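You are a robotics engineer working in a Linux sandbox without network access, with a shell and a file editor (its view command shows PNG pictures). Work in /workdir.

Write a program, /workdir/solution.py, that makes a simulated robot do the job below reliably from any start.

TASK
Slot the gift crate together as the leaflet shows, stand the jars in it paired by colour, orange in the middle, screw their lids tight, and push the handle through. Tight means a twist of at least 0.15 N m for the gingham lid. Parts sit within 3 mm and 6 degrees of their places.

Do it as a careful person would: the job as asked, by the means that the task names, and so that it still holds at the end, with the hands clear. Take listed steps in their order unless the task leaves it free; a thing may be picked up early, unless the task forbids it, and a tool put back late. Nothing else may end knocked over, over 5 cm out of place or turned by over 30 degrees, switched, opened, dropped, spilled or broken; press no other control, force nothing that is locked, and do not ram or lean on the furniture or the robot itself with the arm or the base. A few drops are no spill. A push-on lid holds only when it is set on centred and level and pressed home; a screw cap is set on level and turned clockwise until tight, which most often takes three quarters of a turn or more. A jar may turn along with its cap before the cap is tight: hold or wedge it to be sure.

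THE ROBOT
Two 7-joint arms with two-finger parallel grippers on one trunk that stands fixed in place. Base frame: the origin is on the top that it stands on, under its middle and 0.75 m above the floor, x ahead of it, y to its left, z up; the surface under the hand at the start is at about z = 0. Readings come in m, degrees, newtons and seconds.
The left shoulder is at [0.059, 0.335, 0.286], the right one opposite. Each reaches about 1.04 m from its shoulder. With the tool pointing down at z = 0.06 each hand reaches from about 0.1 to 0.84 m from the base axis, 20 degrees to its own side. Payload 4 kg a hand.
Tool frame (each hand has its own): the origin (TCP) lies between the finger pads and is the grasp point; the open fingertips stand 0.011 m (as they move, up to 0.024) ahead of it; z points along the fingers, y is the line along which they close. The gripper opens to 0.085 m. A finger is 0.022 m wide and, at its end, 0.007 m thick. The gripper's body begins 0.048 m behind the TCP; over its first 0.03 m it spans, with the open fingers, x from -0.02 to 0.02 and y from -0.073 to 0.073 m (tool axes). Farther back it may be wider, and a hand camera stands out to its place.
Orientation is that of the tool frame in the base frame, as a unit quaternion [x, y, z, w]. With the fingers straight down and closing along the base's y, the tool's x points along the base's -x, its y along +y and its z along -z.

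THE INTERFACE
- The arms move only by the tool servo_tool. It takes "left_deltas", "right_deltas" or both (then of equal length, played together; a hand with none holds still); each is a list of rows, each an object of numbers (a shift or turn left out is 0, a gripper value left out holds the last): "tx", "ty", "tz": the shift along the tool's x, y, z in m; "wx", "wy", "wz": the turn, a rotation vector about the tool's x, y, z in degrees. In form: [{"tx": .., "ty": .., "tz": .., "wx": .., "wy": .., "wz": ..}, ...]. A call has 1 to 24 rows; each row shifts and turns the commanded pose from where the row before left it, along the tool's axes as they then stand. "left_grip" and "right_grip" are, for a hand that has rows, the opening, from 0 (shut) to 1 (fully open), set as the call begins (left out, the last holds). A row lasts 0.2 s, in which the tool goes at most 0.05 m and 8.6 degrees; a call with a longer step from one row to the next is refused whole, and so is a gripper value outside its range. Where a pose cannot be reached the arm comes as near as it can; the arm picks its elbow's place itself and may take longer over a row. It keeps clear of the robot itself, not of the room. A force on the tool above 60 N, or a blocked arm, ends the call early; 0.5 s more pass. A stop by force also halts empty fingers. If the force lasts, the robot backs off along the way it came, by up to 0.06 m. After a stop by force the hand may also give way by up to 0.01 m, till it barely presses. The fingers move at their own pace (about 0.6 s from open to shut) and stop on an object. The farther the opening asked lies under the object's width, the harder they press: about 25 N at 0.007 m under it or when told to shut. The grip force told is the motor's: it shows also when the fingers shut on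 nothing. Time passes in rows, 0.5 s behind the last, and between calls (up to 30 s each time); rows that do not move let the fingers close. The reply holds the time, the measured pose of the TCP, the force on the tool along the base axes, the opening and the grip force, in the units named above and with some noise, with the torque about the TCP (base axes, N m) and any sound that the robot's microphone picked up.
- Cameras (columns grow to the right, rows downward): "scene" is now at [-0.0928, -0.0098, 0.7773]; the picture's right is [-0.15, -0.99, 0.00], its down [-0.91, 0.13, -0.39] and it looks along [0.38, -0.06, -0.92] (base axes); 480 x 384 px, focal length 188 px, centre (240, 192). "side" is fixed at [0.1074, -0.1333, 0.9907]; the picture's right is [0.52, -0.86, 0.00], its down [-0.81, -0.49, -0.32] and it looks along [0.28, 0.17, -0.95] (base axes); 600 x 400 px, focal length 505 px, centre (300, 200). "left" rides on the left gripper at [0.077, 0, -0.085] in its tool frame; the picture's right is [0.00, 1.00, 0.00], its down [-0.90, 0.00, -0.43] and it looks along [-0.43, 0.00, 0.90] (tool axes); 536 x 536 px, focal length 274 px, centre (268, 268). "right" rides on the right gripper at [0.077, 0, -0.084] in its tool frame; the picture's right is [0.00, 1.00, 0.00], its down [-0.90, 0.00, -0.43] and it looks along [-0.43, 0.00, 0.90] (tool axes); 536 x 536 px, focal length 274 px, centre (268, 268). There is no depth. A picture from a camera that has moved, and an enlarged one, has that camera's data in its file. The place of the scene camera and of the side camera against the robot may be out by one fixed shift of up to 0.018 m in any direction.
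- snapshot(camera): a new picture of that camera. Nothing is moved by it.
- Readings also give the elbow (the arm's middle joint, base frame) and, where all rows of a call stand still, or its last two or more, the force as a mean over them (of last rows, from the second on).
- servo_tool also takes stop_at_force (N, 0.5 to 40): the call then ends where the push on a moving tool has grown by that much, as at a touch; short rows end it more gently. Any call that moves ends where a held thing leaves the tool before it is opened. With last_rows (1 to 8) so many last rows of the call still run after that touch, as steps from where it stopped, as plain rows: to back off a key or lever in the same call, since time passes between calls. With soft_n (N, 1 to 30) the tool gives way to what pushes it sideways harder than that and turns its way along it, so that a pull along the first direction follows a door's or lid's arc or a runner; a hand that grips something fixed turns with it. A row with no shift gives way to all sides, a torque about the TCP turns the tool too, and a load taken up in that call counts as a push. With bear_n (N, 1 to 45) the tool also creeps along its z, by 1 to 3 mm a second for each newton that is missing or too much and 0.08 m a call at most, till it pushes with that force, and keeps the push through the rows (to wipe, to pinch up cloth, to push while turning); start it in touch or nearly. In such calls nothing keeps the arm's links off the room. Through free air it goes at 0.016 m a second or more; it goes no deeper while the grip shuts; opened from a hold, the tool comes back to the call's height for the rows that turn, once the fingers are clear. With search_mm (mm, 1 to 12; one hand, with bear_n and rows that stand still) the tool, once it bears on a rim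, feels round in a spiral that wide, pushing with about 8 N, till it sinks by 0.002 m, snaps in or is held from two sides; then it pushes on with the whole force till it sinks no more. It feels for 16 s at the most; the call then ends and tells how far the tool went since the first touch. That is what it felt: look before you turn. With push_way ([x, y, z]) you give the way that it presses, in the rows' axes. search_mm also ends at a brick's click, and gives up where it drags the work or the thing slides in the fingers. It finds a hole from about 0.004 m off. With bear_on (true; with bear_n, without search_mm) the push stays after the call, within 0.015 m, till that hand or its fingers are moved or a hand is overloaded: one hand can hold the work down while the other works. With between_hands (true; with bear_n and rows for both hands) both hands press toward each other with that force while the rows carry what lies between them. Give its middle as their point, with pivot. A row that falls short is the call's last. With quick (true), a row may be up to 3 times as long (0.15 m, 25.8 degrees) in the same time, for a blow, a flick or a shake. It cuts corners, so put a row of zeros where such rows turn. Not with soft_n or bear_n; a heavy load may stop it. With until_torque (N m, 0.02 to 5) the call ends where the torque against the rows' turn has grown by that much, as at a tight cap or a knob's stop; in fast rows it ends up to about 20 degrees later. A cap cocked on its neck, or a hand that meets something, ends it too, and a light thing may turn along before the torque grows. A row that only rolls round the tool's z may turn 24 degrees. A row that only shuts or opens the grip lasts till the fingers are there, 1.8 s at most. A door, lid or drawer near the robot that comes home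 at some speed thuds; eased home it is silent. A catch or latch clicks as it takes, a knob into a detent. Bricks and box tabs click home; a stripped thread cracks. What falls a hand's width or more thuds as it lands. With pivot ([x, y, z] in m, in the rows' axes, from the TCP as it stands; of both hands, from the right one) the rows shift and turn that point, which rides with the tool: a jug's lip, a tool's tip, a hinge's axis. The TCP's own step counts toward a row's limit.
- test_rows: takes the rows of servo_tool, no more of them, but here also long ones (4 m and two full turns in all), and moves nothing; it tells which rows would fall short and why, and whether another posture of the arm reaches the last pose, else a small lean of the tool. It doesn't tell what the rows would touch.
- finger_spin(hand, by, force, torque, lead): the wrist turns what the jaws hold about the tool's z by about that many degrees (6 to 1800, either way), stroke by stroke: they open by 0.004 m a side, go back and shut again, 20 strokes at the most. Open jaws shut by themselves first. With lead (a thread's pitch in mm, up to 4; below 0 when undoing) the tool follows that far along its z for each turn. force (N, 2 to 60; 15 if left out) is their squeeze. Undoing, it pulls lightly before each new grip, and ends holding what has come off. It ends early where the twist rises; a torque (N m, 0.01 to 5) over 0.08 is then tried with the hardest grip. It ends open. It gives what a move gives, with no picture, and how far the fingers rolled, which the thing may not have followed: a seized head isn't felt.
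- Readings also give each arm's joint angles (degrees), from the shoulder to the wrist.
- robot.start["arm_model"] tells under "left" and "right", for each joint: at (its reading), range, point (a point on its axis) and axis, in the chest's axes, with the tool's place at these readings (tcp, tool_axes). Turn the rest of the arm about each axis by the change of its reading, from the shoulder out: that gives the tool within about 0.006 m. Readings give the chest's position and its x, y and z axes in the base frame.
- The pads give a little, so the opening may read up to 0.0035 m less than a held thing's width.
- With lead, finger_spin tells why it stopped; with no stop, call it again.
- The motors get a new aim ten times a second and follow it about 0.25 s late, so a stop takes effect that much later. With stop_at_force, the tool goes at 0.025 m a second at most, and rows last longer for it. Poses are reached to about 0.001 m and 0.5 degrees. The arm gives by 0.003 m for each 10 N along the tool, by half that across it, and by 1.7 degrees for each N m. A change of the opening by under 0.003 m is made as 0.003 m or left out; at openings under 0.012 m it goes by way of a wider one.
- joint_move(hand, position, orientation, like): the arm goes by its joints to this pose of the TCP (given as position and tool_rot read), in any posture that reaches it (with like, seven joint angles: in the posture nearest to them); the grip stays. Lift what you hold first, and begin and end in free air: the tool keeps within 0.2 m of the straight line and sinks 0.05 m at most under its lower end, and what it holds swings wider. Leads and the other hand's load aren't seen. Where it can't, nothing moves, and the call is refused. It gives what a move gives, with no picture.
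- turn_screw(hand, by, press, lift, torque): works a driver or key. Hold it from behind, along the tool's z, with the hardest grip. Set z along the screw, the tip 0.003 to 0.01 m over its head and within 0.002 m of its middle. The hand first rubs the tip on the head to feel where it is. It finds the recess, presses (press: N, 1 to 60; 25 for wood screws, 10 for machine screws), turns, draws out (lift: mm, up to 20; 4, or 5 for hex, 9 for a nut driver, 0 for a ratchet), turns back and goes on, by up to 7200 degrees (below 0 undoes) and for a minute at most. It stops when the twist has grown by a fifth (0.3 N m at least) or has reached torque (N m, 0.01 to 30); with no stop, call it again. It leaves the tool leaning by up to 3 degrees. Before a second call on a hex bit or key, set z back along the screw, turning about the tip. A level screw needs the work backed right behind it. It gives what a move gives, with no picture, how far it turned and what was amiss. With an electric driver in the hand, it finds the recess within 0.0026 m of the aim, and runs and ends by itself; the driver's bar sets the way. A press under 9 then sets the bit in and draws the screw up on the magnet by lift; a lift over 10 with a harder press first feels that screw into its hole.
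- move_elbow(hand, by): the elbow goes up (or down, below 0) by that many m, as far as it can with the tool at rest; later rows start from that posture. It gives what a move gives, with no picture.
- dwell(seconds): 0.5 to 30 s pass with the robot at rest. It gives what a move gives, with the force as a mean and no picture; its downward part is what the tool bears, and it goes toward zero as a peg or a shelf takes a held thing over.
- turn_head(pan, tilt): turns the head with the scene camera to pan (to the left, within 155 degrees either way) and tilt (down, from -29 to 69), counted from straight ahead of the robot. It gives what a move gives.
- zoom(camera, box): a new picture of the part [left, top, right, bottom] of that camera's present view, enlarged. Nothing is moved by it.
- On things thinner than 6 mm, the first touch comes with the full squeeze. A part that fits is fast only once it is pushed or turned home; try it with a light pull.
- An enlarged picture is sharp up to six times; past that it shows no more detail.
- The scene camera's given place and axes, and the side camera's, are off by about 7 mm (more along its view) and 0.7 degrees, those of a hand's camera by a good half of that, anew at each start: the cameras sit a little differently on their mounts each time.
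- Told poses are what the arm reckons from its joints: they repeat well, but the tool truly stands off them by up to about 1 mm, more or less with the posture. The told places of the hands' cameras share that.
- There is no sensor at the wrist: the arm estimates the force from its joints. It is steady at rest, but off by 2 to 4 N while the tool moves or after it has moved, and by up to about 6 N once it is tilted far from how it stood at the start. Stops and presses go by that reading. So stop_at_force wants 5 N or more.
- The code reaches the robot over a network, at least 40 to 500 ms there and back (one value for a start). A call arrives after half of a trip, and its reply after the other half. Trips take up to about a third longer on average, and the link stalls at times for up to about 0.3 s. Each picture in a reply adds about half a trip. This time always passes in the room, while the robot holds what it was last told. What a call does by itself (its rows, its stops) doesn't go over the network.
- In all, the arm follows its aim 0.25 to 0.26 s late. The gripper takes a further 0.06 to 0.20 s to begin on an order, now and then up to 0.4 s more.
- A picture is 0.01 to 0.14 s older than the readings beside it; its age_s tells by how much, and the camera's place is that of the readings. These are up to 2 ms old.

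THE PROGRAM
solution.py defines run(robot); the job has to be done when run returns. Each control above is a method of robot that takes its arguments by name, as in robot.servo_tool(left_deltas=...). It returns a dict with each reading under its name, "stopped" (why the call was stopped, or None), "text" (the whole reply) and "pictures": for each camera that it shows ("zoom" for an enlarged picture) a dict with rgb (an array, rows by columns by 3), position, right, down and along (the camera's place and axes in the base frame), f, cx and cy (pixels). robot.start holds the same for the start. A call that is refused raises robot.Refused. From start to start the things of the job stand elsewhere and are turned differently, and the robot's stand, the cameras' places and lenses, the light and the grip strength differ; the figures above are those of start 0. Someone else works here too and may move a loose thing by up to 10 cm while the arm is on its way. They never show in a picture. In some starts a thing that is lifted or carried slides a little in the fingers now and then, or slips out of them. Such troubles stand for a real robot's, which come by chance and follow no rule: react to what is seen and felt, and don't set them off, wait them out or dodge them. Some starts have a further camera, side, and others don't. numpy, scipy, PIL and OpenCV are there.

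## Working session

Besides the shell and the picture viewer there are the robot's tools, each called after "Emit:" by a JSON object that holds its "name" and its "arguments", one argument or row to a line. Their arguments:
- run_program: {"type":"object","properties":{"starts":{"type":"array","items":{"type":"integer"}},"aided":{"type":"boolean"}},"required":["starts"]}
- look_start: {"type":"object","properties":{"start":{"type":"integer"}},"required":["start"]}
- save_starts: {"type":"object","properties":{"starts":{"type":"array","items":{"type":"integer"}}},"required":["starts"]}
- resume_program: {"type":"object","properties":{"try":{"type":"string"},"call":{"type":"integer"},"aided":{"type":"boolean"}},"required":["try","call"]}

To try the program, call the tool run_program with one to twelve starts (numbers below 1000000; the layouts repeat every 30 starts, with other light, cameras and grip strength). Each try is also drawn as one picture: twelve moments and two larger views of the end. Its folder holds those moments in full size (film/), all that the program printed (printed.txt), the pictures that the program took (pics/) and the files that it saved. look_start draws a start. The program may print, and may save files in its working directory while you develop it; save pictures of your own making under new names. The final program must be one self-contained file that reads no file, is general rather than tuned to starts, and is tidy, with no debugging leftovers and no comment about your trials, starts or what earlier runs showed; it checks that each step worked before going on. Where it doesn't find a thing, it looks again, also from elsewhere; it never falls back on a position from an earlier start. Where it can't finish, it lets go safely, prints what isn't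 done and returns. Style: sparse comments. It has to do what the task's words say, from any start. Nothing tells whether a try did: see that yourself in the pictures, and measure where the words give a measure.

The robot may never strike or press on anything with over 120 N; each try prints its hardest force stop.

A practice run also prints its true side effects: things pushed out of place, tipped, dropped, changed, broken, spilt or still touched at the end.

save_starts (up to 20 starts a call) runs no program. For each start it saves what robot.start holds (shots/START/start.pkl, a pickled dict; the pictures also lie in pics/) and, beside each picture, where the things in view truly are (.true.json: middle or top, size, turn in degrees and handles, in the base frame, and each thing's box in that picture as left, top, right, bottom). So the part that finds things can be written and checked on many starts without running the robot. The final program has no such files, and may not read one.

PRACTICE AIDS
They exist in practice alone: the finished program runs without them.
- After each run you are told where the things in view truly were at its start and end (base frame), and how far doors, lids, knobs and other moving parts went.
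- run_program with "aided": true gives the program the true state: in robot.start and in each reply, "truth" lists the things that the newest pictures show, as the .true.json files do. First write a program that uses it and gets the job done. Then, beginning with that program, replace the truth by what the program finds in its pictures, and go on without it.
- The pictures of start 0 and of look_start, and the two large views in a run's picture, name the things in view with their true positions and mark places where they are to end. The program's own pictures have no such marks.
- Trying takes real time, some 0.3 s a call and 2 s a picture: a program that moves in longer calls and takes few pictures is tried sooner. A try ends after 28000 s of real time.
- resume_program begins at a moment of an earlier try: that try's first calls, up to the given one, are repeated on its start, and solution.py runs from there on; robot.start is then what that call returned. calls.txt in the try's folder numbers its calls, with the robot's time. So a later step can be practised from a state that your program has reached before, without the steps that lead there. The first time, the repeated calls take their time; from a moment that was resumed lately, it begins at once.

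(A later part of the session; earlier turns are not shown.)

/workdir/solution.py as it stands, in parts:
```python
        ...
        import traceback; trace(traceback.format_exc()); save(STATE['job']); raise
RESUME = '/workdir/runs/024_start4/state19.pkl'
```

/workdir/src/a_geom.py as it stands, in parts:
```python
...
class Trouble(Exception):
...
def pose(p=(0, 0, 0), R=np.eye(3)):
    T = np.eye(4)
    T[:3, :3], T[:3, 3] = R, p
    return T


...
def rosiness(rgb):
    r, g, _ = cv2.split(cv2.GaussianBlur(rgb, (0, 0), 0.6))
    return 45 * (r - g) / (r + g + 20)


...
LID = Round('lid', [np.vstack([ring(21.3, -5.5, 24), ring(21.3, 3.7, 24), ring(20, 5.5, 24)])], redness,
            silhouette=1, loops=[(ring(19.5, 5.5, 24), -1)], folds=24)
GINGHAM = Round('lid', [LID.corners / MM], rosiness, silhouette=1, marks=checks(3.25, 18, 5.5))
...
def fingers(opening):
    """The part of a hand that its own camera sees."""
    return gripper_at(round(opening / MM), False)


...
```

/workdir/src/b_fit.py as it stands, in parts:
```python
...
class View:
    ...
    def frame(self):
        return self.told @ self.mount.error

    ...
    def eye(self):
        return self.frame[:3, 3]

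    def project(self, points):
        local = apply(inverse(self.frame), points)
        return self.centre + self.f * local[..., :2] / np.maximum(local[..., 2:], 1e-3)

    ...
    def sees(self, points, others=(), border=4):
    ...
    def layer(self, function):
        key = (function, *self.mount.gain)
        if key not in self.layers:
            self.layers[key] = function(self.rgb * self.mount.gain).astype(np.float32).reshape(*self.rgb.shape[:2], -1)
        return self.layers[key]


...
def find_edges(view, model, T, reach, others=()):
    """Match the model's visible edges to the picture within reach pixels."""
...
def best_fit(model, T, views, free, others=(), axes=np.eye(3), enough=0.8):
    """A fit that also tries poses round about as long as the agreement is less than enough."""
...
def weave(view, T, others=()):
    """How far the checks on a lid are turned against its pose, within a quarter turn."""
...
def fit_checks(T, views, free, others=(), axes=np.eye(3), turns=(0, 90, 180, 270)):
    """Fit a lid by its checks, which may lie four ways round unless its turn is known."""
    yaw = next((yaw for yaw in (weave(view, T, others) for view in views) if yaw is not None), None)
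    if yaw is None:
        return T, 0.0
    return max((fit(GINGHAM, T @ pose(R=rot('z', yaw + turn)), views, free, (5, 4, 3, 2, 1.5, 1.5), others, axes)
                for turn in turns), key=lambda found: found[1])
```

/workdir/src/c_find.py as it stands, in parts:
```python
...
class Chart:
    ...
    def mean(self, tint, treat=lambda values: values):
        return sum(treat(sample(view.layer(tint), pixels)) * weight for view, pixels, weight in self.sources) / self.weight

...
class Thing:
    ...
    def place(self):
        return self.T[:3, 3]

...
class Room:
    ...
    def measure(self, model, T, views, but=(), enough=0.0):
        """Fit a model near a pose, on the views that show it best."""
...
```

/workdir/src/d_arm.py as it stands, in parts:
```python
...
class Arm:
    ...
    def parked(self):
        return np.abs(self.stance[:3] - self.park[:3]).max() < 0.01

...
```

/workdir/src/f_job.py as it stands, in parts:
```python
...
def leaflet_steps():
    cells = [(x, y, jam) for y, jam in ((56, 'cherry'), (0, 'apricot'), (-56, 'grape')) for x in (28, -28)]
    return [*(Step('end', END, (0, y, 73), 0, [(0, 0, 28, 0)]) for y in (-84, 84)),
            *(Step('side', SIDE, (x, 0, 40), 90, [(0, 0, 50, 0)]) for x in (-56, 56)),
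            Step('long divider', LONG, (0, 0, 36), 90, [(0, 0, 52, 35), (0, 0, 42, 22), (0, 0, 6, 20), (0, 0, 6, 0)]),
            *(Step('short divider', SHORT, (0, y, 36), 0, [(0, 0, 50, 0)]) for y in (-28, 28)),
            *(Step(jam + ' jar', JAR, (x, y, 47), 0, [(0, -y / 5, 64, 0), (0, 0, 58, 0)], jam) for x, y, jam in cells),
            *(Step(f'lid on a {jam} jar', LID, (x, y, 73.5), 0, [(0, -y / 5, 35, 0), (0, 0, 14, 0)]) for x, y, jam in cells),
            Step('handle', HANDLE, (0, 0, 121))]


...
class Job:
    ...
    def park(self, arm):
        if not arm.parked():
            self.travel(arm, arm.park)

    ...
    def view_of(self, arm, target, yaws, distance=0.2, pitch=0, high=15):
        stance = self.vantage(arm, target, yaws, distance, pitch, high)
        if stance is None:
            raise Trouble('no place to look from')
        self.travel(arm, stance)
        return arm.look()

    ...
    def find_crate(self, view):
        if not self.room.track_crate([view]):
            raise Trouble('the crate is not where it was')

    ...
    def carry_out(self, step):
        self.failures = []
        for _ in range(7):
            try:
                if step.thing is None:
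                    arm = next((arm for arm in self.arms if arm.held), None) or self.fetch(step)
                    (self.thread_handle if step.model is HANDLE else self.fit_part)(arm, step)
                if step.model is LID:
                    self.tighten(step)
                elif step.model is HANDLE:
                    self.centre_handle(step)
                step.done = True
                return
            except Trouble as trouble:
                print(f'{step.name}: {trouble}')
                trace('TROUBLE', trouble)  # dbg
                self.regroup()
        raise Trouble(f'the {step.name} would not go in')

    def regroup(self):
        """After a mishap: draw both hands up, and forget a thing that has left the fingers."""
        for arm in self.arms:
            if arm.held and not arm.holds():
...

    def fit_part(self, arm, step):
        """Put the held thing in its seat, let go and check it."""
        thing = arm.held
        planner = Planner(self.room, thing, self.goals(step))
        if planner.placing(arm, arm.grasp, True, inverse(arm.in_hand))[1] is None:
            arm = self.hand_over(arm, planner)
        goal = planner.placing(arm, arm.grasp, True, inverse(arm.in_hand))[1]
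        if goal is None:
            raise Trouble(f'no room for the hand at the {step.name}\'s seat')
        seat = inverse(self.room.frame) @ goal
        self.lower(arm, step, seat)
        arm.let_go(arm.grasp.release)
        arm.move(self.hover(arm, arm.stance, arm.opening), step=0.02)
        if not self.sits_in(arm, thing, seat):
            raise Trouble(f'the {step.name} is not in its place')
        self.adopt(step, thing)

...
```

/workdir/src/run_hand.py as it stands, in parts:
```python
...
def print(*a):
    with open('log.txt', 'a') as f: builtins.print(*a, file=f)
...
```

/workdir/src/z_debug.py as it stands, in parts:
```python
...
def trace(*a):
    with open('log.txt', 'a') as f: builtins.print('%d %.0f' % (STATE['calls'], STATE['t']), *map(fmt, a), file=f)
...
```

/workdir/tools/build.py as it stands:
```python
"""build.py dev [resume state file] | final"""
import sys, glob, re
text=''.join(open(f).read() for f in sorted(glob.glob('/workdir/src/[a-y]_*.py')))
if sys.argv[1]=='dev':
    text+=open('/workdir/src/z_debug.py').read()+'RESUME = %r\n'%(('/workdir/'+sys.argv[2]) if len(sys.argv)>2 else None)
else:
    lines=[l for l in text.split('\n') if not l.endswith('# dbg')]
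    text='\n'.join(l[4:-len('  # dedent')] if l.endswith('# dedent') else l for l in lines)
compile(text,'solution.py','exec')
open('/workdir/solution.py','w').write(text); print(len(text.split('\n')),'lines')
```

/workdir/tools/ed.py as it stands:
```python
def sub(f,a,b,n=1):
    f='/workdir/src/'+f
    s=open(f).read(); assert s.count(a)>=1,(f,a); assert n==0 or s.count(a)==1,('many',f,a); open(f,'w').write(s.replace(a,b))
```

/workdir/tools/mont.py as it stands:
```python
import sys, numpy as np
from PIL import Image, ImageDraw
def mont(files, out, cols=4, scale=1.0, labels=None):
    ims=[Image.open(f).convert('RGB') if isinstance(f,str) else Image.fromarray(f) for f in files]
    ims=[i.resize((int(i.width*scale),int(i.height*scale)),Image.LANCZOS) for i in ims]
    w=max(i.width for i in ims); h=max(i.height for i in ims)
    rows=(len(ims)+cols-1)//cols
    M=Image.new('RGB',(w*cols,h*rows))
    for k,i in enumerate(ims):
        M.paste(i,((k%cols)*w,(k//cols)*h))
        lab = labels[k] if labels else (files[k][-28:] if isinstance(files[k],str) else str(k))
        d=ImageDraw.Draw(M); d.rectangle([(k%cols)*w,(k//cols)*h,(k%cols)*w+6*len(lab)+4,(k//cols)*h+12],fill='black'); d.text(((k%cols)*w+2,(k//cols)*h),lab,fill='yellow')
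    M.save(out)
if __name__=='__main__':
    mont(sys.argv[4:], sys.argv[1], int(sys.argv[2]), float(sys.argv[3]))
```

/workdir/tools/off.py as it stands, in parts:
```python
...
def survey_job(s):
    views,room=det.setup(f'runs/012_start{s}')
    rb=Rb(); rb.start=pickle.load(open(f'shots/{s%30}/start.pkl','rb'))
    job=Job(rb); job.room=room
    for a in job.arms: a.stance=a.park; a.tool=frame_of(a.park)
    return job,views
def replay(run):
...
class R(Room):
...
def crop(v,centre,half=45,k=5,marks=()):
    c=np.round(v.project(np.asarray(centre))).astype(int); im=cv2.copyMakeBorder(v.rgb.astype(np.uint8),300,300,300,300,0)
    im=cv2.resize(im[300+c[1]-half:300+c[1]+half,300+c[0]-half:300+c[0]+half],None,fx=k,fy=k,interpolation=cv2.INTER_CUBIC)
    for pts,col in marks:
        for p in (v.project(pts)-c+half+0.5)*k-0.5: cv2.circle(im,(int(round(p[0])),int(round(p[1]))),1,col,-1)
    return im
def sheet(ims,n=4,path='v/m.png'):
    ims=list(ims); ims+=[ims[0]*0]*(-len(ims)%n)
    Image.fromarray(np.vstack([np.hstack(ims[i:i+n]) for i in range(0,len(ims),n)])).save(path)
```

Emit:
{"name": "resume_program", "arguments": {
  "try": "024_start4",
  "call": 845,
  "aided": true
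}}

```text
start 4: the program ran to its end; ended at 1680 s after 72 calls; force stops 0; side effects: none; picture: runs/026_start4/film.png
truly, at the start (base frame, m): crate end middle [0.348, 0.22, 0.072], turned -90.0 degrees; crate side middle [0.515, 0.27, 0.028], turned -90.0 degrees; short divider middle [0.455, 0.07, 0.024], turned -90.0 degrees; crate end middle [0.292, 0.22, 0.072], turned -90.0 degrees; crate side middle [0.463, 0.27, 0.028], turned -90.0 degrees; short divider middle [0.455, -0.07, 0.024], turned -90.0 degrees; long divider middle [0.408, 0.27, 0.024], turned -90.0 degrees; little cherry jam jar middle [0.513, -0.17, 0.035], turned -90.0 degrees; little cherry jam jar middle [0.437, -0.25, 0.035], turned -90.0 degrees; little apricot jam jar middle [0.533, -0.238, 0.035], turned -67.0 degrees; little apricot jam jar middle [0.437, -0.33, 0.035], turned -90.0 degrees; little grape jam jar middle [0.513, -0.33, 0.035], turned -90.0 degrees; little grape jam jar middle [0.437, -0.17, 0.035], turned -90.0 degrees; crate handle middle [0.515, 0.0, 0.023], turned 0.0 degrees; gingham lid middle [0.36, -0.155, 0.015], turned -143.0 degrees; gingham lid middle [0.196, -0.176, 0.006], turned 12.0 degrees
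truly, at the end (base frame, m): crate end middle [0.34, -0.084, 0.073], turned 179.0 degrees; crate side middle [0.285, 0.001, 0.04], turned -91.0 degrees; short divider middle [0.341, 0.029, 0.036], turned -1.0 degrees; crate end middle [0.343, 0.084, 0.073], turned 179.0 degrees; crate side middle [0.397, 0.0, 0.04], turned -91.0 degrees; short divider middle [0.341, -0.027, 0.036], turned 177.0 degrees; long divider middle [0.341, 0.001, 0.036], turned 91.0 degrees; little cherry jam jar middle [0.371, 0.056, 0.047], turned -93.0 degrees; little cherry jam jar middle [0.314, 0.056, 0.047], turned -90.0 degrees; little apricot jam jar middle [0.37, 0.001, 0.047], turned -88.0 degrees; little apricot jam jar middle [0.314, 0.002, 0.047], turned 177.0 degrees; little grape jam jar middle [0.37, -0.056, 0.047], turned 0.0 degrees; little grape jam jar middle [0.311, -0.055, 0.047], turned 91.0 degrees; crate handle middle [0.342, 0.001, 0.12], turned -1.0 degrees; gingham lid middle [0.371, 0.056, 0.071], turned 72.0 degrees; gingham lid middle [0.37, -0.056, 0.071], turned -121.0 degrees
The crate is packed.
```

```bash
cd /workdir; cut -c1-200 runs/026_start4/log.txt
```

```text
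845 0 === step 19 handle real 0
845 0 plan handle 41.43 (right [  0.5156  -0.0908   0.0398 -89.9791  -0.0002  -0.    ] 0.026)
848 1532 seen handle err [ 1.  -1.2  0.6] true [0.515 0.    0.023] yaw -90.1/0.0 tilt 89.6/90
848 1532 plan handle 9.194 (right [  0.5158  -0.0918   0.0388 -90.0791   0.3677  -0.0005] 0.026)
851 1536 seen handle err [ 1.3 -0.8 -0.6] true [0.515 0.    0.023] yaw -90.1/0.0 tilt 89.7/90
851 1536 plan handle 9.563 (right [  0.5162  -0.0914   0.0423 -90.0625   0.3131  -0.0003] 0.026)
855 1543 grip handle 0.0116 0.012
859 1549 held before handle err [ 0.9 -0.4 -0.4] true [ 0.337 -0.209  0.172] yaw 165.1/-91.0 tilt 90.0/90
859 1549 held 0.95 handle err [ 0.7 -0.1 -0.7] true [ 0.337 -0.209  0.172] yaw 118.7/-91.0 tilt 90.4/90
862 1556 crate 0.8124 [341.5  -0.2   0.2] y-0.81
864 1558 end 0.8707 [-0.4985  0.259  -0.7065]
867 1567 end 0.8823 [-0.1504 -0.3577 -0.3339]
867 1567 tip 0.885 [-0.897   0.4404  0.5031]
867 1567 handle handle err [ 1.1  0.3 -0.2] true [ 0.336 -0.198  0.124] yaw 148.7/-37.0 tilt 90.2/90
868 1569 miss [ 2.1002 -0.0285  1.6356] -0.003645
870 1571 end 0.8599 [-0.1862 -0.2376 -0.5189]
873 1579 end 0.8653 [-0.1631 -0.0387  0.028 ]
873 1579 tip 0.9415 [0.3257 0.3381 0.1926]
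873 1579 handle handle err [1.2 0.1 0.5] true [ 0.338 -0.191  0.121] yaw -35.8/145.0 tilt 89.8/90
874 1581 miss [ 0.4645 -0.0068 -0.3713] -0.003301
875 1581 end 0.8822 [-0.5603 -0.0258 -0.3001]
877 1583 crate 0.7895 [341.8  -0.1   0. ] y-0.79
877 1583 end 0.8869 [-0.1928 -0.0784 -0.0481]
877 1583 entered False 0.0006717 0.00767
877 1583 entered handle err [ 1.6  1.1 -0.4] true [ 0.338 -0.181  0.122] yaw -30.0/162.0 tilt 89.9/90
883 1597 end 0.8862 [-0.7123  0.725  -0.0331]
886 1605 end 0.8911 [-0.0586  0.6186  0.008 ]
886 1605 tip 0.9489 [-0.4017 -1.3002 -0.7697]
886 1605 handle handle err [ 0.3 -0.4 -0.7] true [ 0.341 -0.029  0.123] yaw -22.7/167.0 tilt 89.9/90
887 1607 miss [-1.5487  0.0213 -0.063 ] -0.003461
889 1608 end 0.8714 [0.0564 0.5113 0.0009]
892 1617 end 0.8915 [0.2554 0.5607 0.4071]
892 1617 tip 0.866 [0.064  0.0639 0.0696]
892 1617 handle handle err [0.4 0.  0.5] true [ 0.341 -0.023  0.121] yaw 79.0/-119.0 tilt 90.5/89
893 1619 miss [ 0.3362 -0.0046  0.0684] -0.003526
894 1619 end 0.8866 [0.4018 0.6043 0.4994]
896 1621 crate 0.7663 [341.6   0.4  -0.9] y-0.85
896 1621 end 0.8864 [0.2805 0.0043 0.9303]
896 1621 entered False 0.0006826 0.007613
896 1621 entered handle err [ 0.8 -0.4  0.2] true [ 0.341 -0.011  0.121] yaw 79.0/-120.0 tilt 90.5/89
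901 1633 crate 0.7936 [343.7   0.9  -0.5] y-0.88
901 1633 handle in 0.94 handle err [ 1.6 -0.8  0.3] true [ 0.341 -0.011  0.12 ] yaw -153.7/-45.0 tilt 89.9/90
909 1651 crate 0.8115 [343.3   0.5   0.4] y-0.77
909 1651 handle in 0.93 handle err [ 0.7 -0.1  0.7] true [0.342 0.001 0.12 ] yaw -136.3/-1.0 tilt 89.7/90
909 1651 === step 20 None real 89
916 1668 crate 0.8016 [341.8   0.2   0.1] y-0.78
916 1668 final 0.71 end err [0.6 0.1 0.1] true [ 0.34  -0.084  0.073] yaw -0.7/179.0 tilt 0.1/0
916 1668 final 0.63 end err [-0.   0.2 -0. ] true [0.343 0.084 0.073] yaw -0.7/179.0 tilt 0.1/0
916 1668 final 0.94 side err [ 0.4  0.1 -0.5] true [0.285 0.001 0.04 ] yaw 89.4/-91.0 tilt 0.7/0
916 1668 final 0.91 side err [ 0.9 -0.3 -0.4] true [0.397 0.    0.04 ] yaw 89.2/-91.0 tilt 0.3/0
916 1668 final 0.79 long divider err [ 0.3 -0.3 -0.3] true [0.341 0.001 0.036] yaw 90.7/91.0 tilt 0.8/0
916 1668 final 0.83 short divider err [ 1.  -0.4  0.4] true [ 0.341 -0.027  0.036] yaw -3.0/177.0 tilt 0.9/0
916 1668 final 0.85 short divider err [ 0.1 -0.8 -0.1] true [0.341 0.029 0.036] yaw -1.2/-1.0 tilt 1.5/0
916 1668 final 0.22 jar err [ 0.3 -0.4 -0. ] true [0.371 0.056 0.047] yaw -1.8/-93.0 tilt 0.0/0
916 1668 final 0.55 jar err [-3.3  0.   0. ] true [0.314 0.056 0.047] yaw -0.3/-90.0 tilt 0.0/0
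916 1668 final 0.56 jar err [-0.1  0.6  0. ] true [0.37  0.001 0.047] yaw 1.7/-88.0 tilt 0.0/0
916 1668 final 0.49 jar err [ 0.7  0.7 -0. ] true [0.314 0.002 0.047] yaw -0.5/177.0 tilt 0.0/0
916 1668 final 0.47 jar err [ 1.1  0.1 -0. ] true [ 0.37  -0.056  0.047] yaw -4.8/0.0 tilt 0.0/0
916 1668 final 0.22 jar err [ 2.4 -0.5 -0. ] true [ 0.311 -0.055  0.047] yaw -177.7/91.0 tilt 0.0/0
916 1668 final 0.83 lid err [ 0.5 -0.1 -0.3] true [0.371 0.056 0.071] yaw 162.3/72.0 tilt 0.7/0
916 1668 final 0.83 lid [314.3  56.2  70.6] y-151.73 tilt 1.4
916 1668 final 0.92 lid [369.9   0.9  70.6] y-41.17 tilt 0.4
916 1668 final 0.93 lid [314.6   2.   70.7] y-110.92 tilt 0.9
916 1668 final 0.85 lid err [-0.   0.3 -0.3] true [ 0.37  -0.056  0.071] yaw -30.6/-121.0 tilt 0.7/0
916 1668 final 0.71 lid [311.7 -55.4  70.6] y-148.50 tilt 0.9
916 1668 final 0.93 handle err [ 0.  -0.   0.3] true [0.342 0.001 0.12 ] yaw -90.8/-1.0 tilt 89.9/90
917 1680 === end real 107
```

View /workdir/runs/026_start4/film.png

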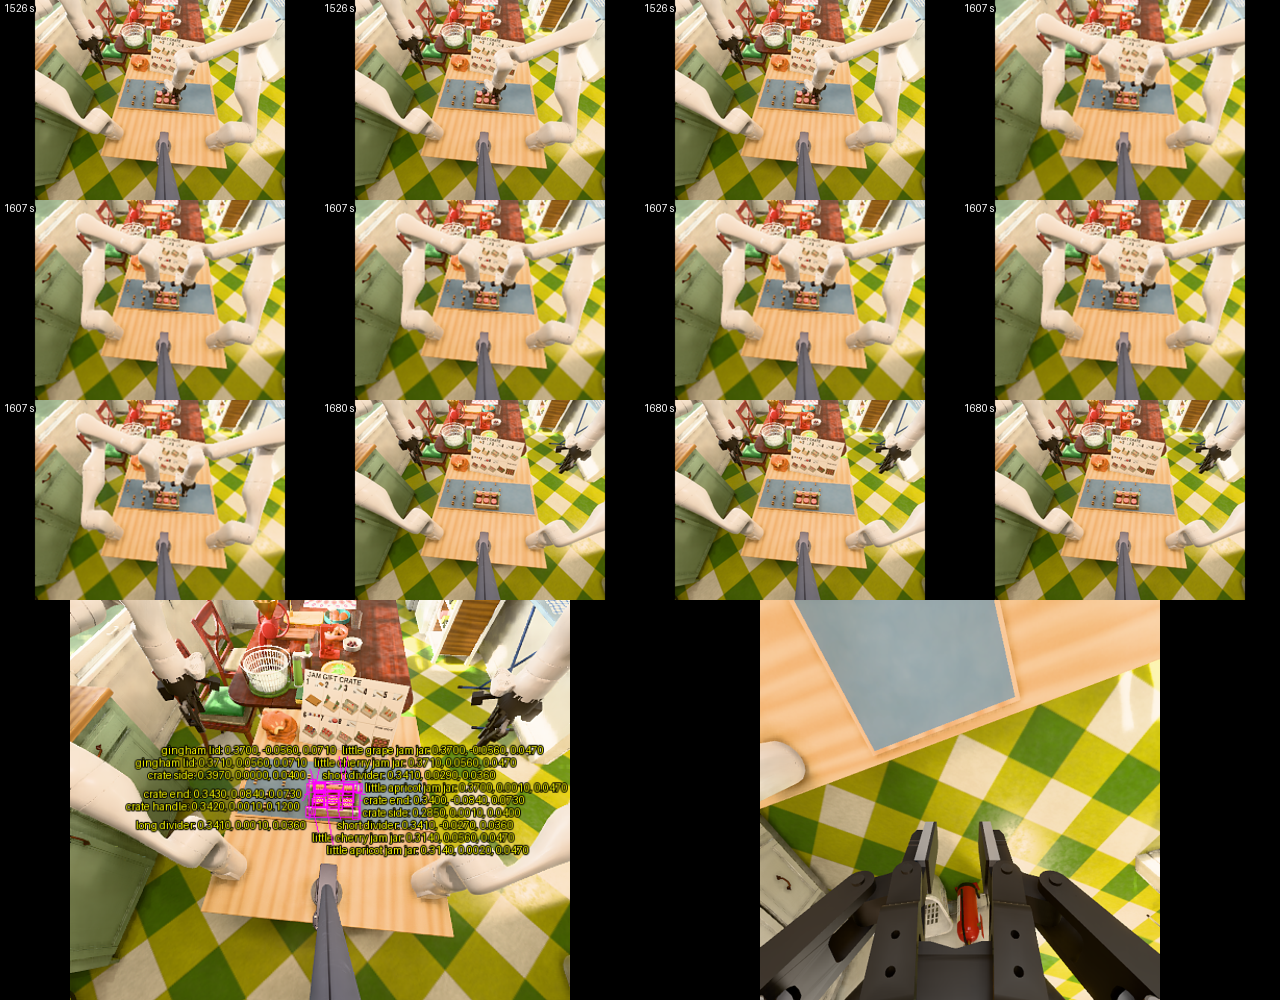

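```bash
cd /workdir; grep -n "TROUBLE\|=== step" runs/024_start4/log.txt | cut -c1-150; cat > tools/t2.py <<'E'
from off import *
views=replay('runs/024_start4')
vs=[v for v in views if 730<=v.call<=775]
ims=[]
for v in vs:
    room=R(v.info['things'],'runs/024_start4/state19.pkl')
    lids=[t for t in room.things if t.model is LID and t.seat is None]
    T=pose([0.197,-0.176,0.0055]) if not lids else lids[0].T
    if not v.sees(T[None,:3,3])[0]: continue
    print(v.call,[t.place.round(3) for t in lids], v.rgb[tuple(v.project(T[:3,3]+[0,0,.005]).astype(int)[::-1])])
    m=room.measure(LID,T,[v],lids,0.72)
    a=best_fit(LID,T,[v],(4.5,4.5,4.5,8,8,8),(),T[:3,:3],0.72)
    b=fit_checks(T,[v],(3,3,4,10,10,3))
    print('   measure %.2f'%m.score,m.place.round(4),'outline %.2f'%a[1],a[0][:3,3].round(4),'checks %.2f'%b[1],b[0][:3,3].round(4))
    ims.append(crop(v,T[:3,3],45,3))
sheet(ims,6)
E
python3 tools/t2.py
```

```text
1:735 0 === step 18 lid on a grape jar real 350
3:738 1348 TROUBLE the lid on a grape jar is not where it was
19:756 1372 TROUBLE the lid on a grape jar is out of reach
22:761 1386 TROUBLE the right arm was stopped: out of reach
79:845 1526 === step 19 handle real 500
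90:863 1562 TROUBLE the left arm was stopped: out of reach
98:875 1587 TROUBLE the left arm was stopped: out of reach
106:888 1615 TROUBLE the left arm was stopped: out of reach
114:900 1640 TROUBLE the left arm was stopped: out of reach
122:912 1666 TROUBLE the left arm was stopped: out of reach
130:924 1691 TROUBLE the left arm was stopped: out of reach
138:936 1717 TROUBLE the left arm was stopped: out of reach
738 [array([ 0.197, -0.27 ,  0.008])] [230. 224. 221.]
   measure 0.15 [ 0.196  -0.2693  0.0061] outline 0.92 [ 0.1961 -0.2693  0.0066] checks 0.15 [ 0.1961 -0.2693  0.0062]
743 [] [237. 210. 171.]
   measure 0.03 [ 0.197  -0.176   0.0055] outline 0.03 [ 0.197  -0.176   0.0055] checks 0.01 [ 0.197  -0.176   0.0055]
745 [] [231. 205. 167.]
   measure 0.06 [ 0.1925 -0.176   0.0055] outline 0.06 [ 0.1925 -0.176   0.0055] checks 0.01 [ 0.197  -0.176   0.0055]
747 [] [208. 184. 144.]
   measure 0.03 [ 0.197  -0.176   0.0055] outline 0.03 [ 0.197  -0.176   0.0055] checks 0.01 [ 0.197  -0.176   0.0055]
750 [array([ 0.197, -0.27 ,  0.006])] [178.  74.  62.]
   measure 0.97 [ 0.1977 -0.2701  0.0055] outline 0.95 [ 0.1978 -0.2705  0.0034] checks 0.97 [ 0.1978 -0.2701  0.0048]
768 [array([ 0.198, -0.27 ,  0.005])] [228. 224. 213.]
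   measure 0.77 [ 0.196  -0.2703  0.0055] outline 0.96 [ 0.1961 -0.2704  0.0053] checks 0.77 [ 0.1961 -0.2704  0.0051]
773 [array([ 0.196, -0.27 ,  0.005])] [246. 168. 160.]
   measure 0.81 [ 0.1982 -0.2686  0.0055] outline 0.72 [ 0.1976 -0.269   0.0049] checks 0.81 [ 0.1968 -0.2691  0.0043]
```

```bash
cd /workdir; cat > tools/t2.py <<'E'
from off import *
views=replay('runs/024_start4')
ims=[]
for v in views:
    if v.call in (738,768,773):
        T=pose([0.1961,-0.2700,0.0055])
        ims.append(crop(v,T[:3,3],45,4))
        c=np.round(v.project(T[:3,3])).astype(int)
        for f in (redness,rosiness):
            l=v.layer(f)[c[1]-45:c[1]+45,c[0]-45:c[0]+45,0]
            ims.append(cv2.resize(np.dstack([np.clip(128+l*12,0,255)]*3).astype(np.uint8),None,fx=4,fy=4,interpolation=cv2.INTER_NEAREST))
        print(v.call,weave(v,T),[ (round(fit_checks(T,[v],(3,3,4,10,10,3),turns=[t])[1],2)) for t in (0,90,180,270)])
sheet(ims,3)
E
python3 tools/t2.py
```

```text
738 33.0 [np.float64(0.08), np.float64(0.04), np.float64(0.08), np.float64(0.15)]
768 31.5 [np.float64(0.19), np.float64(0.05), np.float64(0.19), np.float64(0.77)]
773 31.5 [np.float64(0.18), np.float64(0.13), np.float64(0.49), np.float64(0.81)]
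```

View /workdir/v/m.png

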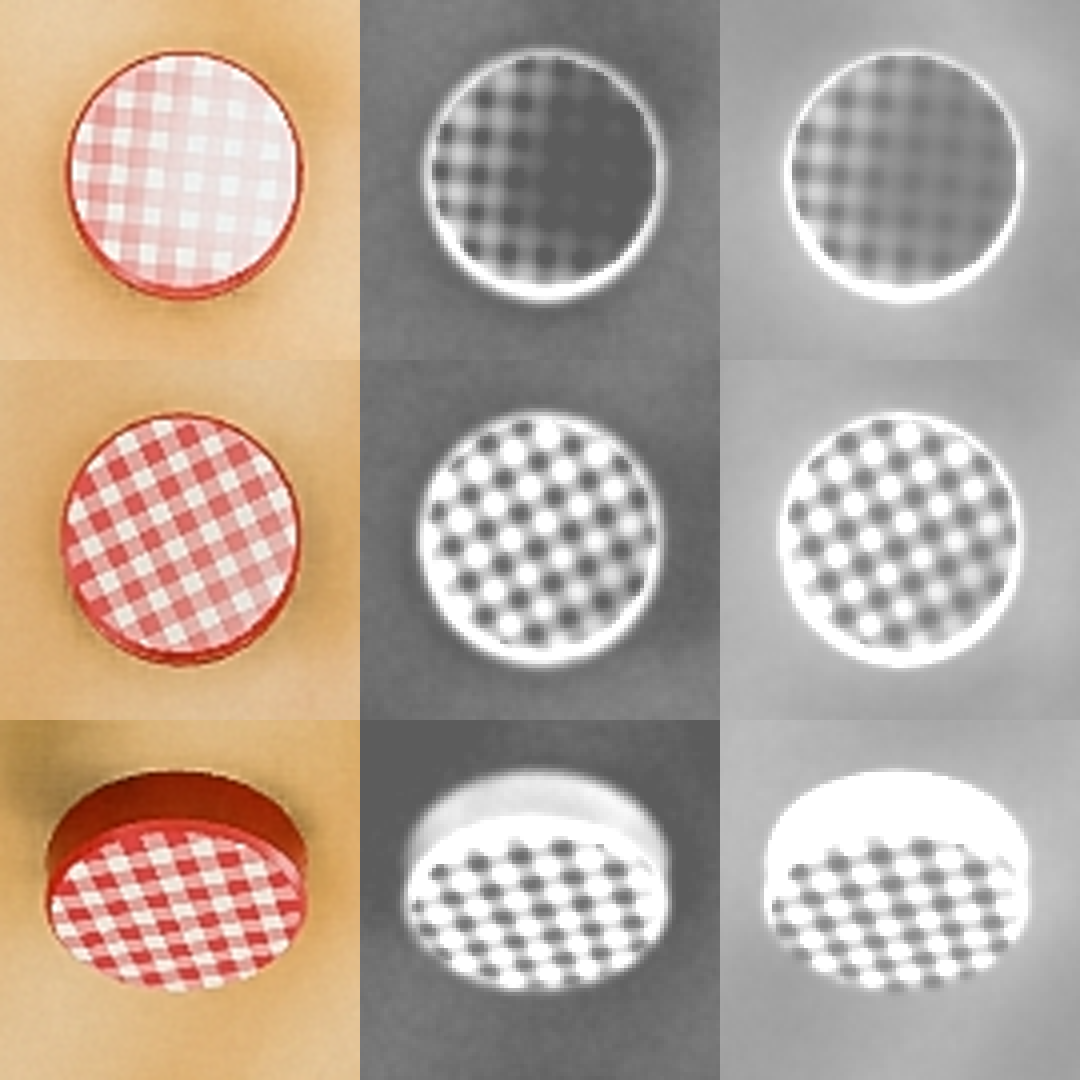

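```bash
cd /workdir; python3 - <<'E'
import sys; sys.path.insert(0,'tools')
from ed import sub
sub('a_geom.py','''    r, g, _ = cv2.split(cv2.GaussianBlur(rgb, (0, 0), 0.6))
    return 45 * (r - g) / (r + g + 20)
''','''    """Red against white, with faint detail lifted, as under a glare."""
    r, g, _ = cv2.split(cv2.GaussianBlur(rgb, (0, 0), 0.6))
    rosy = 45 * (r - g) / (r + g + 20)
    detail = rosy - cv2.GaussianBlur(rosy, (0, 0), 3)
    return rosy + detail * np.clip(2.5 / (cv2.GaussianBlur(np.abs(detail), (0, 0), 2) + 0.01) - 1, 0, 5)
''')
E
python3 tools/build.py dev; python3 tools/t2.py; cat tools/det10.sh; cat tools/det.py | head -60; ls -d runs/012*
```

```text
2085 lines
738 33.0 [np.float64(0.15), np.float64(0.05), np.float64(0.15), np.float64(0.48)]
768 31.5 [np.float64(0.19), np.float64(0.05), np.float64(0.19), np.float64(0.79)]
773 31.5 [np.float64(0.18), np.float64(0.16), np.float64(0.53), np.float64(0.83)]
python3 tools/det.py runs/012_start{30,31,37,42,43} > v/a.txt 2>&1 & python3 tools/det.py runs/012_start{44,45,49,53,57} > v/b.txt 2>&1; wait; grep -v '^tray\|^left' v/a.txt v/b.txt -h | cut -c1-200
import sys, time; sys.path.insert(0,'tools')
from dev import *
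def setup(run):
    allv=[]; Ts=[]
    for hand in ('left','right'):
        views=load_views(run,hand); rough,q=find_base(views[1 if '012' in run else 5],(0.33,0),(0.25,0.22)); T,q=calibrate(views,rough); allv+=views; Ts.append(T)
        print(hand,(T[:3,3]*1000).round(1),round(q,2),views[0].mount.gain,end=' ')
    print()
    return allv,Room(allv,Ts[0])
NAME={'end':'crate end','side':'crate side','handle':'crate handle'}
if __name__=='__main__':
  ims=[]
  for run in sys.argv[1:]:
    s=int(run.split('start')[1]); t0=time.time(); print('==',s)
    views,room=setup(run); tr=truth(s)
    print('tray',room.tray[:2,3],room.tray_half,round(heading(room.tray[:3,0]),1),'card',room.leaflet and (room.leaflet.model.corners[[0,3],:2].ravel(),round(heading(room.leaflet.T[:3,0]),1)))
    for model,n in ((END,2),(SIDE,2),(HANDLE,1),(LONG,1),(SHORT,2),(JAR,6),(LID,6)):
        t=time.time(); LOG.clear(); f=room.search(model,views,n); room.things+=f; out=[]
        for th in f:
            c=[x for x in tr if model.name in x['name']]; x=min(c,key=lambda x:np.linalg.norm(x['centre']-th.place)); d=np.linalg.norm(x['centre']-th.place)*1000
            per={'jar':90}.get(model.name,180)
            dy=wrap(heading(th.T[:3,0])-x['yaw'],per) if model not in (LID,HANDLE) else 0
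            bad=(model is not LID and d>4) or (th.jam and th.jam not in x['name']) or abs(dy)>7
            out.append('%.2f'%th.score+(' t%.0f'%tl if 3<(tl:=angle_between(th.T[:3,2],UP)) and model is not HANDLE else '')+(' !!d%.1f y%.0f T%d %s'%(d,dy,x['tilt'],th.place.round(3)) if bad else ''))
        rej=[l for l in LOG if not any(Thing(model,l[5]).overlaps(th) for th in room.things)]
        print(' ',model.name,'MISSING' if len(f)<n else '',' | '.join(out),'  best false',(lambda l:'%s %.2f'%(l[2],l[3]))(max(rej,key=lambda l:l[3])) if rej else None,'%.1fs'%(time.time()-t))
    ch=Chart(views,room.centre,room.half,lambda p:room.floor(p)+0.008); im=np.clip(ch.mean(plain),0,255).astype(np.uint8).copy()
    for th in room.things+room.fixtures[1:]:
        for p in th.model.pieces:
            u=((apply(th.T,p)[:,:2]-ch.low)/ch.cell)[:,::-1]; cv2.polylines(im,[cv2.convexHull(u.astype(np.int32))],True,(0,0,0),1)
    ims.append(im[::-1,::-1])
  mont(ims,'v/m%s.png'%sys.argv[1][-2:],3)
runs/012_start30
runs/012_start31
runs/012_start37
runs/012_start42
runs/012_start43
runs/012_start44
runs/012_start45
runs/012_start49
runs/012_start53
runs/012_start57
```

```bash
cd /workdir; cat > tools/t2.py <<'E'
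from off import *
views=replay('runs/024_start4')
for v in views:
    if v.call in (738,768,773):
        T=pose([0.1961,-0.2700,0.0055])
        T,s=fit_checks(T,[v],(3,3,4,10,10,3))
        e=find_edges(v,GINGHAM,T,2.0)
        print(v.call,s,[(g,round(e['weight'][e['group']==g].mean(),2),round(np.abs(e['shift'][e['group']==g]).mean(),2)) for g in np.unique(e['group'])])
ims=[]
job,views=survey_job(30)
for v in views:
    p=np.array([0.515,0.27,0.03])
    if v.sees(p[None],border=40)[0] and abs(v.eye[0]-0.515)>0.06: ims.append(crop(v,p,90,2)); print(v.eye)
sheet(ims[:8])
E
python3 tools/t2.py; head -12 tools/dev.py
```

```text
738 0.47990710562554106 [(np.float64(2.0), np.float64(0.34), np.float64(0.32)), (np.float64(3.0), np.float64(0.38), np.float64(0.32)), (np.float64(4.0), np.float64(0.94), np.float64(0.17))]
768 0.7883482549084593 [(np.float64(2.0), np.float64(0.72), np.float64(0.12)), (np.float64(3.0), np.float64(0.74), np.float64(0.1)), (np.float64(4.0), np.float64(0.98), np.float64(0.16))]
773 0.8262510398857877 [(np.float64(2.0), np.float64(0.97), np.float64(0.13)), (np.float64(3.0), np.float64(0.91), np.float64(0.1)), (np.float64(4.0), np.float64(0.78), np.float64(0.62))]
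left [340.3  -0.5  15. ] 0.93 [0.9102 0.9274 1.    ] right [339.7  -1.   15.6] 0.95 [0.8658 0.9171 1.    ] 
[0.5842 0.1009 0.3481]
[0.4226 0.2711 0.3533]
[0.2556 0.2604 0.3331]
import sys, glob, json, pickle, os, re
sys.path.insert(0,'/workdir/tools')
import numpy as np, cv2
from util import load, save
from mont import mont
np.set_printoptions(precision=4, suppress=True, linewidth=170)
for f in sorted(glob.glob('/workdir/src/[a-c]_*.py')):
    exec(compile(open(f).read(), f, 'exec'))
def start_mount(run, hand):
    s=int(run.split('start')[-1].strip('/'))
    pic=load(f'{run}/pics/000_{hand}')
    d=pickle.load(open(f'/workdir/shots/{s%30}/start.pkl','rb'))
```

View /workdir/v/m.png

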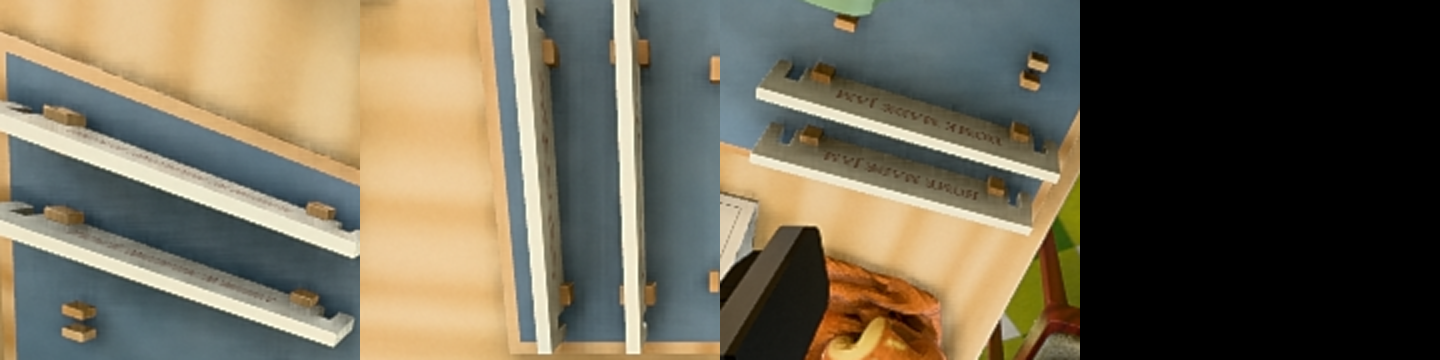

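```bash
cd /workdir; sed -i 's/np.clip(2.5 \/ (cv2.GaussianBlur(np.abs(detail), (0, 0), 2) + 0.01) - 1, 0, 5)/np.clip(4 \/ (cv2.GaussianBlur(np.abs(detail), (0, 0), 2) + 0.01) - 1, 0, 8)/' src/a_geom.py; python3 tools/build.py dev; python3 tools/t2.py | head -3 | cut -c1-30; bash tools/det10.sh | grep "==\|lid\|MISS\|!!"
```

```text
2085 lines
738 0.7292941174318575 [(np.fl
768 0.9164110624057226 [(np.fl
773 0.8700255372832493 [(np.fl
== 30
  lid  0.94 | 0.93 | 0.91 | 0.91 | 0.89 | 0.81   best false None 3.7s
== 31
  lid  0.94 | 0.94 | 0.94 | 0.93 | 0.91 | 0.85   best false None 3.5s
== 37
  lid  0.88 | 0.86 | 0.83 | 0.73 | 0.69 | 0.66 t19   best false None 6.6s
== 42
  lid  0.93 | 0.93 | 0.91 | 0.90 | 0.90 | 0.84   best false None 4.0s
== 43
  lid  0.94 | 0.93 | 0.93 | 0.91 | 0.76 | 0.73 t22   best false None 3.0s
== 44
  lid  0.93 | 0.92 | 0.92 | 0.91 | 0.90 | 0.89   best false None 3.7s
== 45
  lid  0.90 | 0.90 | 0.88 | 0.87 | 0.86 | 0.85   best false None 3.7s
== 49
  lid  0.93 | 0.91 | 0.90 | 0.90 | 0.90 | 0.89   best false None 4.1s
== 53
  lid  0.94 | 0.93 | 0.92 | 0.90 | 0.88 | 0.87   best false None 4.1s
== 57
  lid  0.94 | 0.93 | 0.93 | 0.92 | 0.92 | 0.86   best false None 3.5s
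```

```bash
cd /workdir; python3 - <<'E'
import sys; sys.path.insert(0,'tools')
from ed import sub
sub('f_job.py','''        self.failures = []
        for _ in range(7):
            try:
                if step.thing is None:
''','''        self.failures = []
        for attempt in range(7):
            try:
                if attempt:
                    self.regroup(attempt)
                if step.thing is None:
''')
sub('f_job.py','''                trace('TROUBLE', trouble)  # dbg
                self.regroup()
        raise Trouble(f'the {step.name} would not go in')

    def regroup(self):
        """After a mishap: draw both hands up, and forget a thing that has left the fingers."""
''','''                trace('TROUBLE', trouble)  # dbg
                self.rise()
        raise Trouble(f'the {step.name} would not go in')

    def rise(self):
        """After a mishap: draw both hands up, and forget a thing that has left the fingers."""
''')
sub('f_job.py','''    def fit_part(self, arm, step):
''','''    def regroup(self, attempt):
        """Have a free hand find the crate again from high up."""
        arm = min(self.arms, key=lambda arm: (arm.held is not None, arm.parked()))
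        self.park(arm.other)
        self.find_crate(self.view_of(arm, self.room.frame[:3, 3], arm.side * (np.array([40, 90, 0]) + 30 * attempt), 0.36, high=5))

    def fit_part(self, arm, step):
''')
sub('f_job.py',"f'lid on a {jam} jar'","jam + ' jar\\'s lid'")
sub('f_job.py','''jam + ' jar\\'s lid\'''','''jam + ' lid\'''')
E
grep -n "' lid'" src/f_job.py; python3 tools/build.py dev
```

```text
21:            *(Step(jam + ' lid', LID, (x, y, 73.5), 0, [(0, -y / 5, 35, 0), (0, 0, 14, 0)]) for x, y, jam in cells),
2093 lines
```

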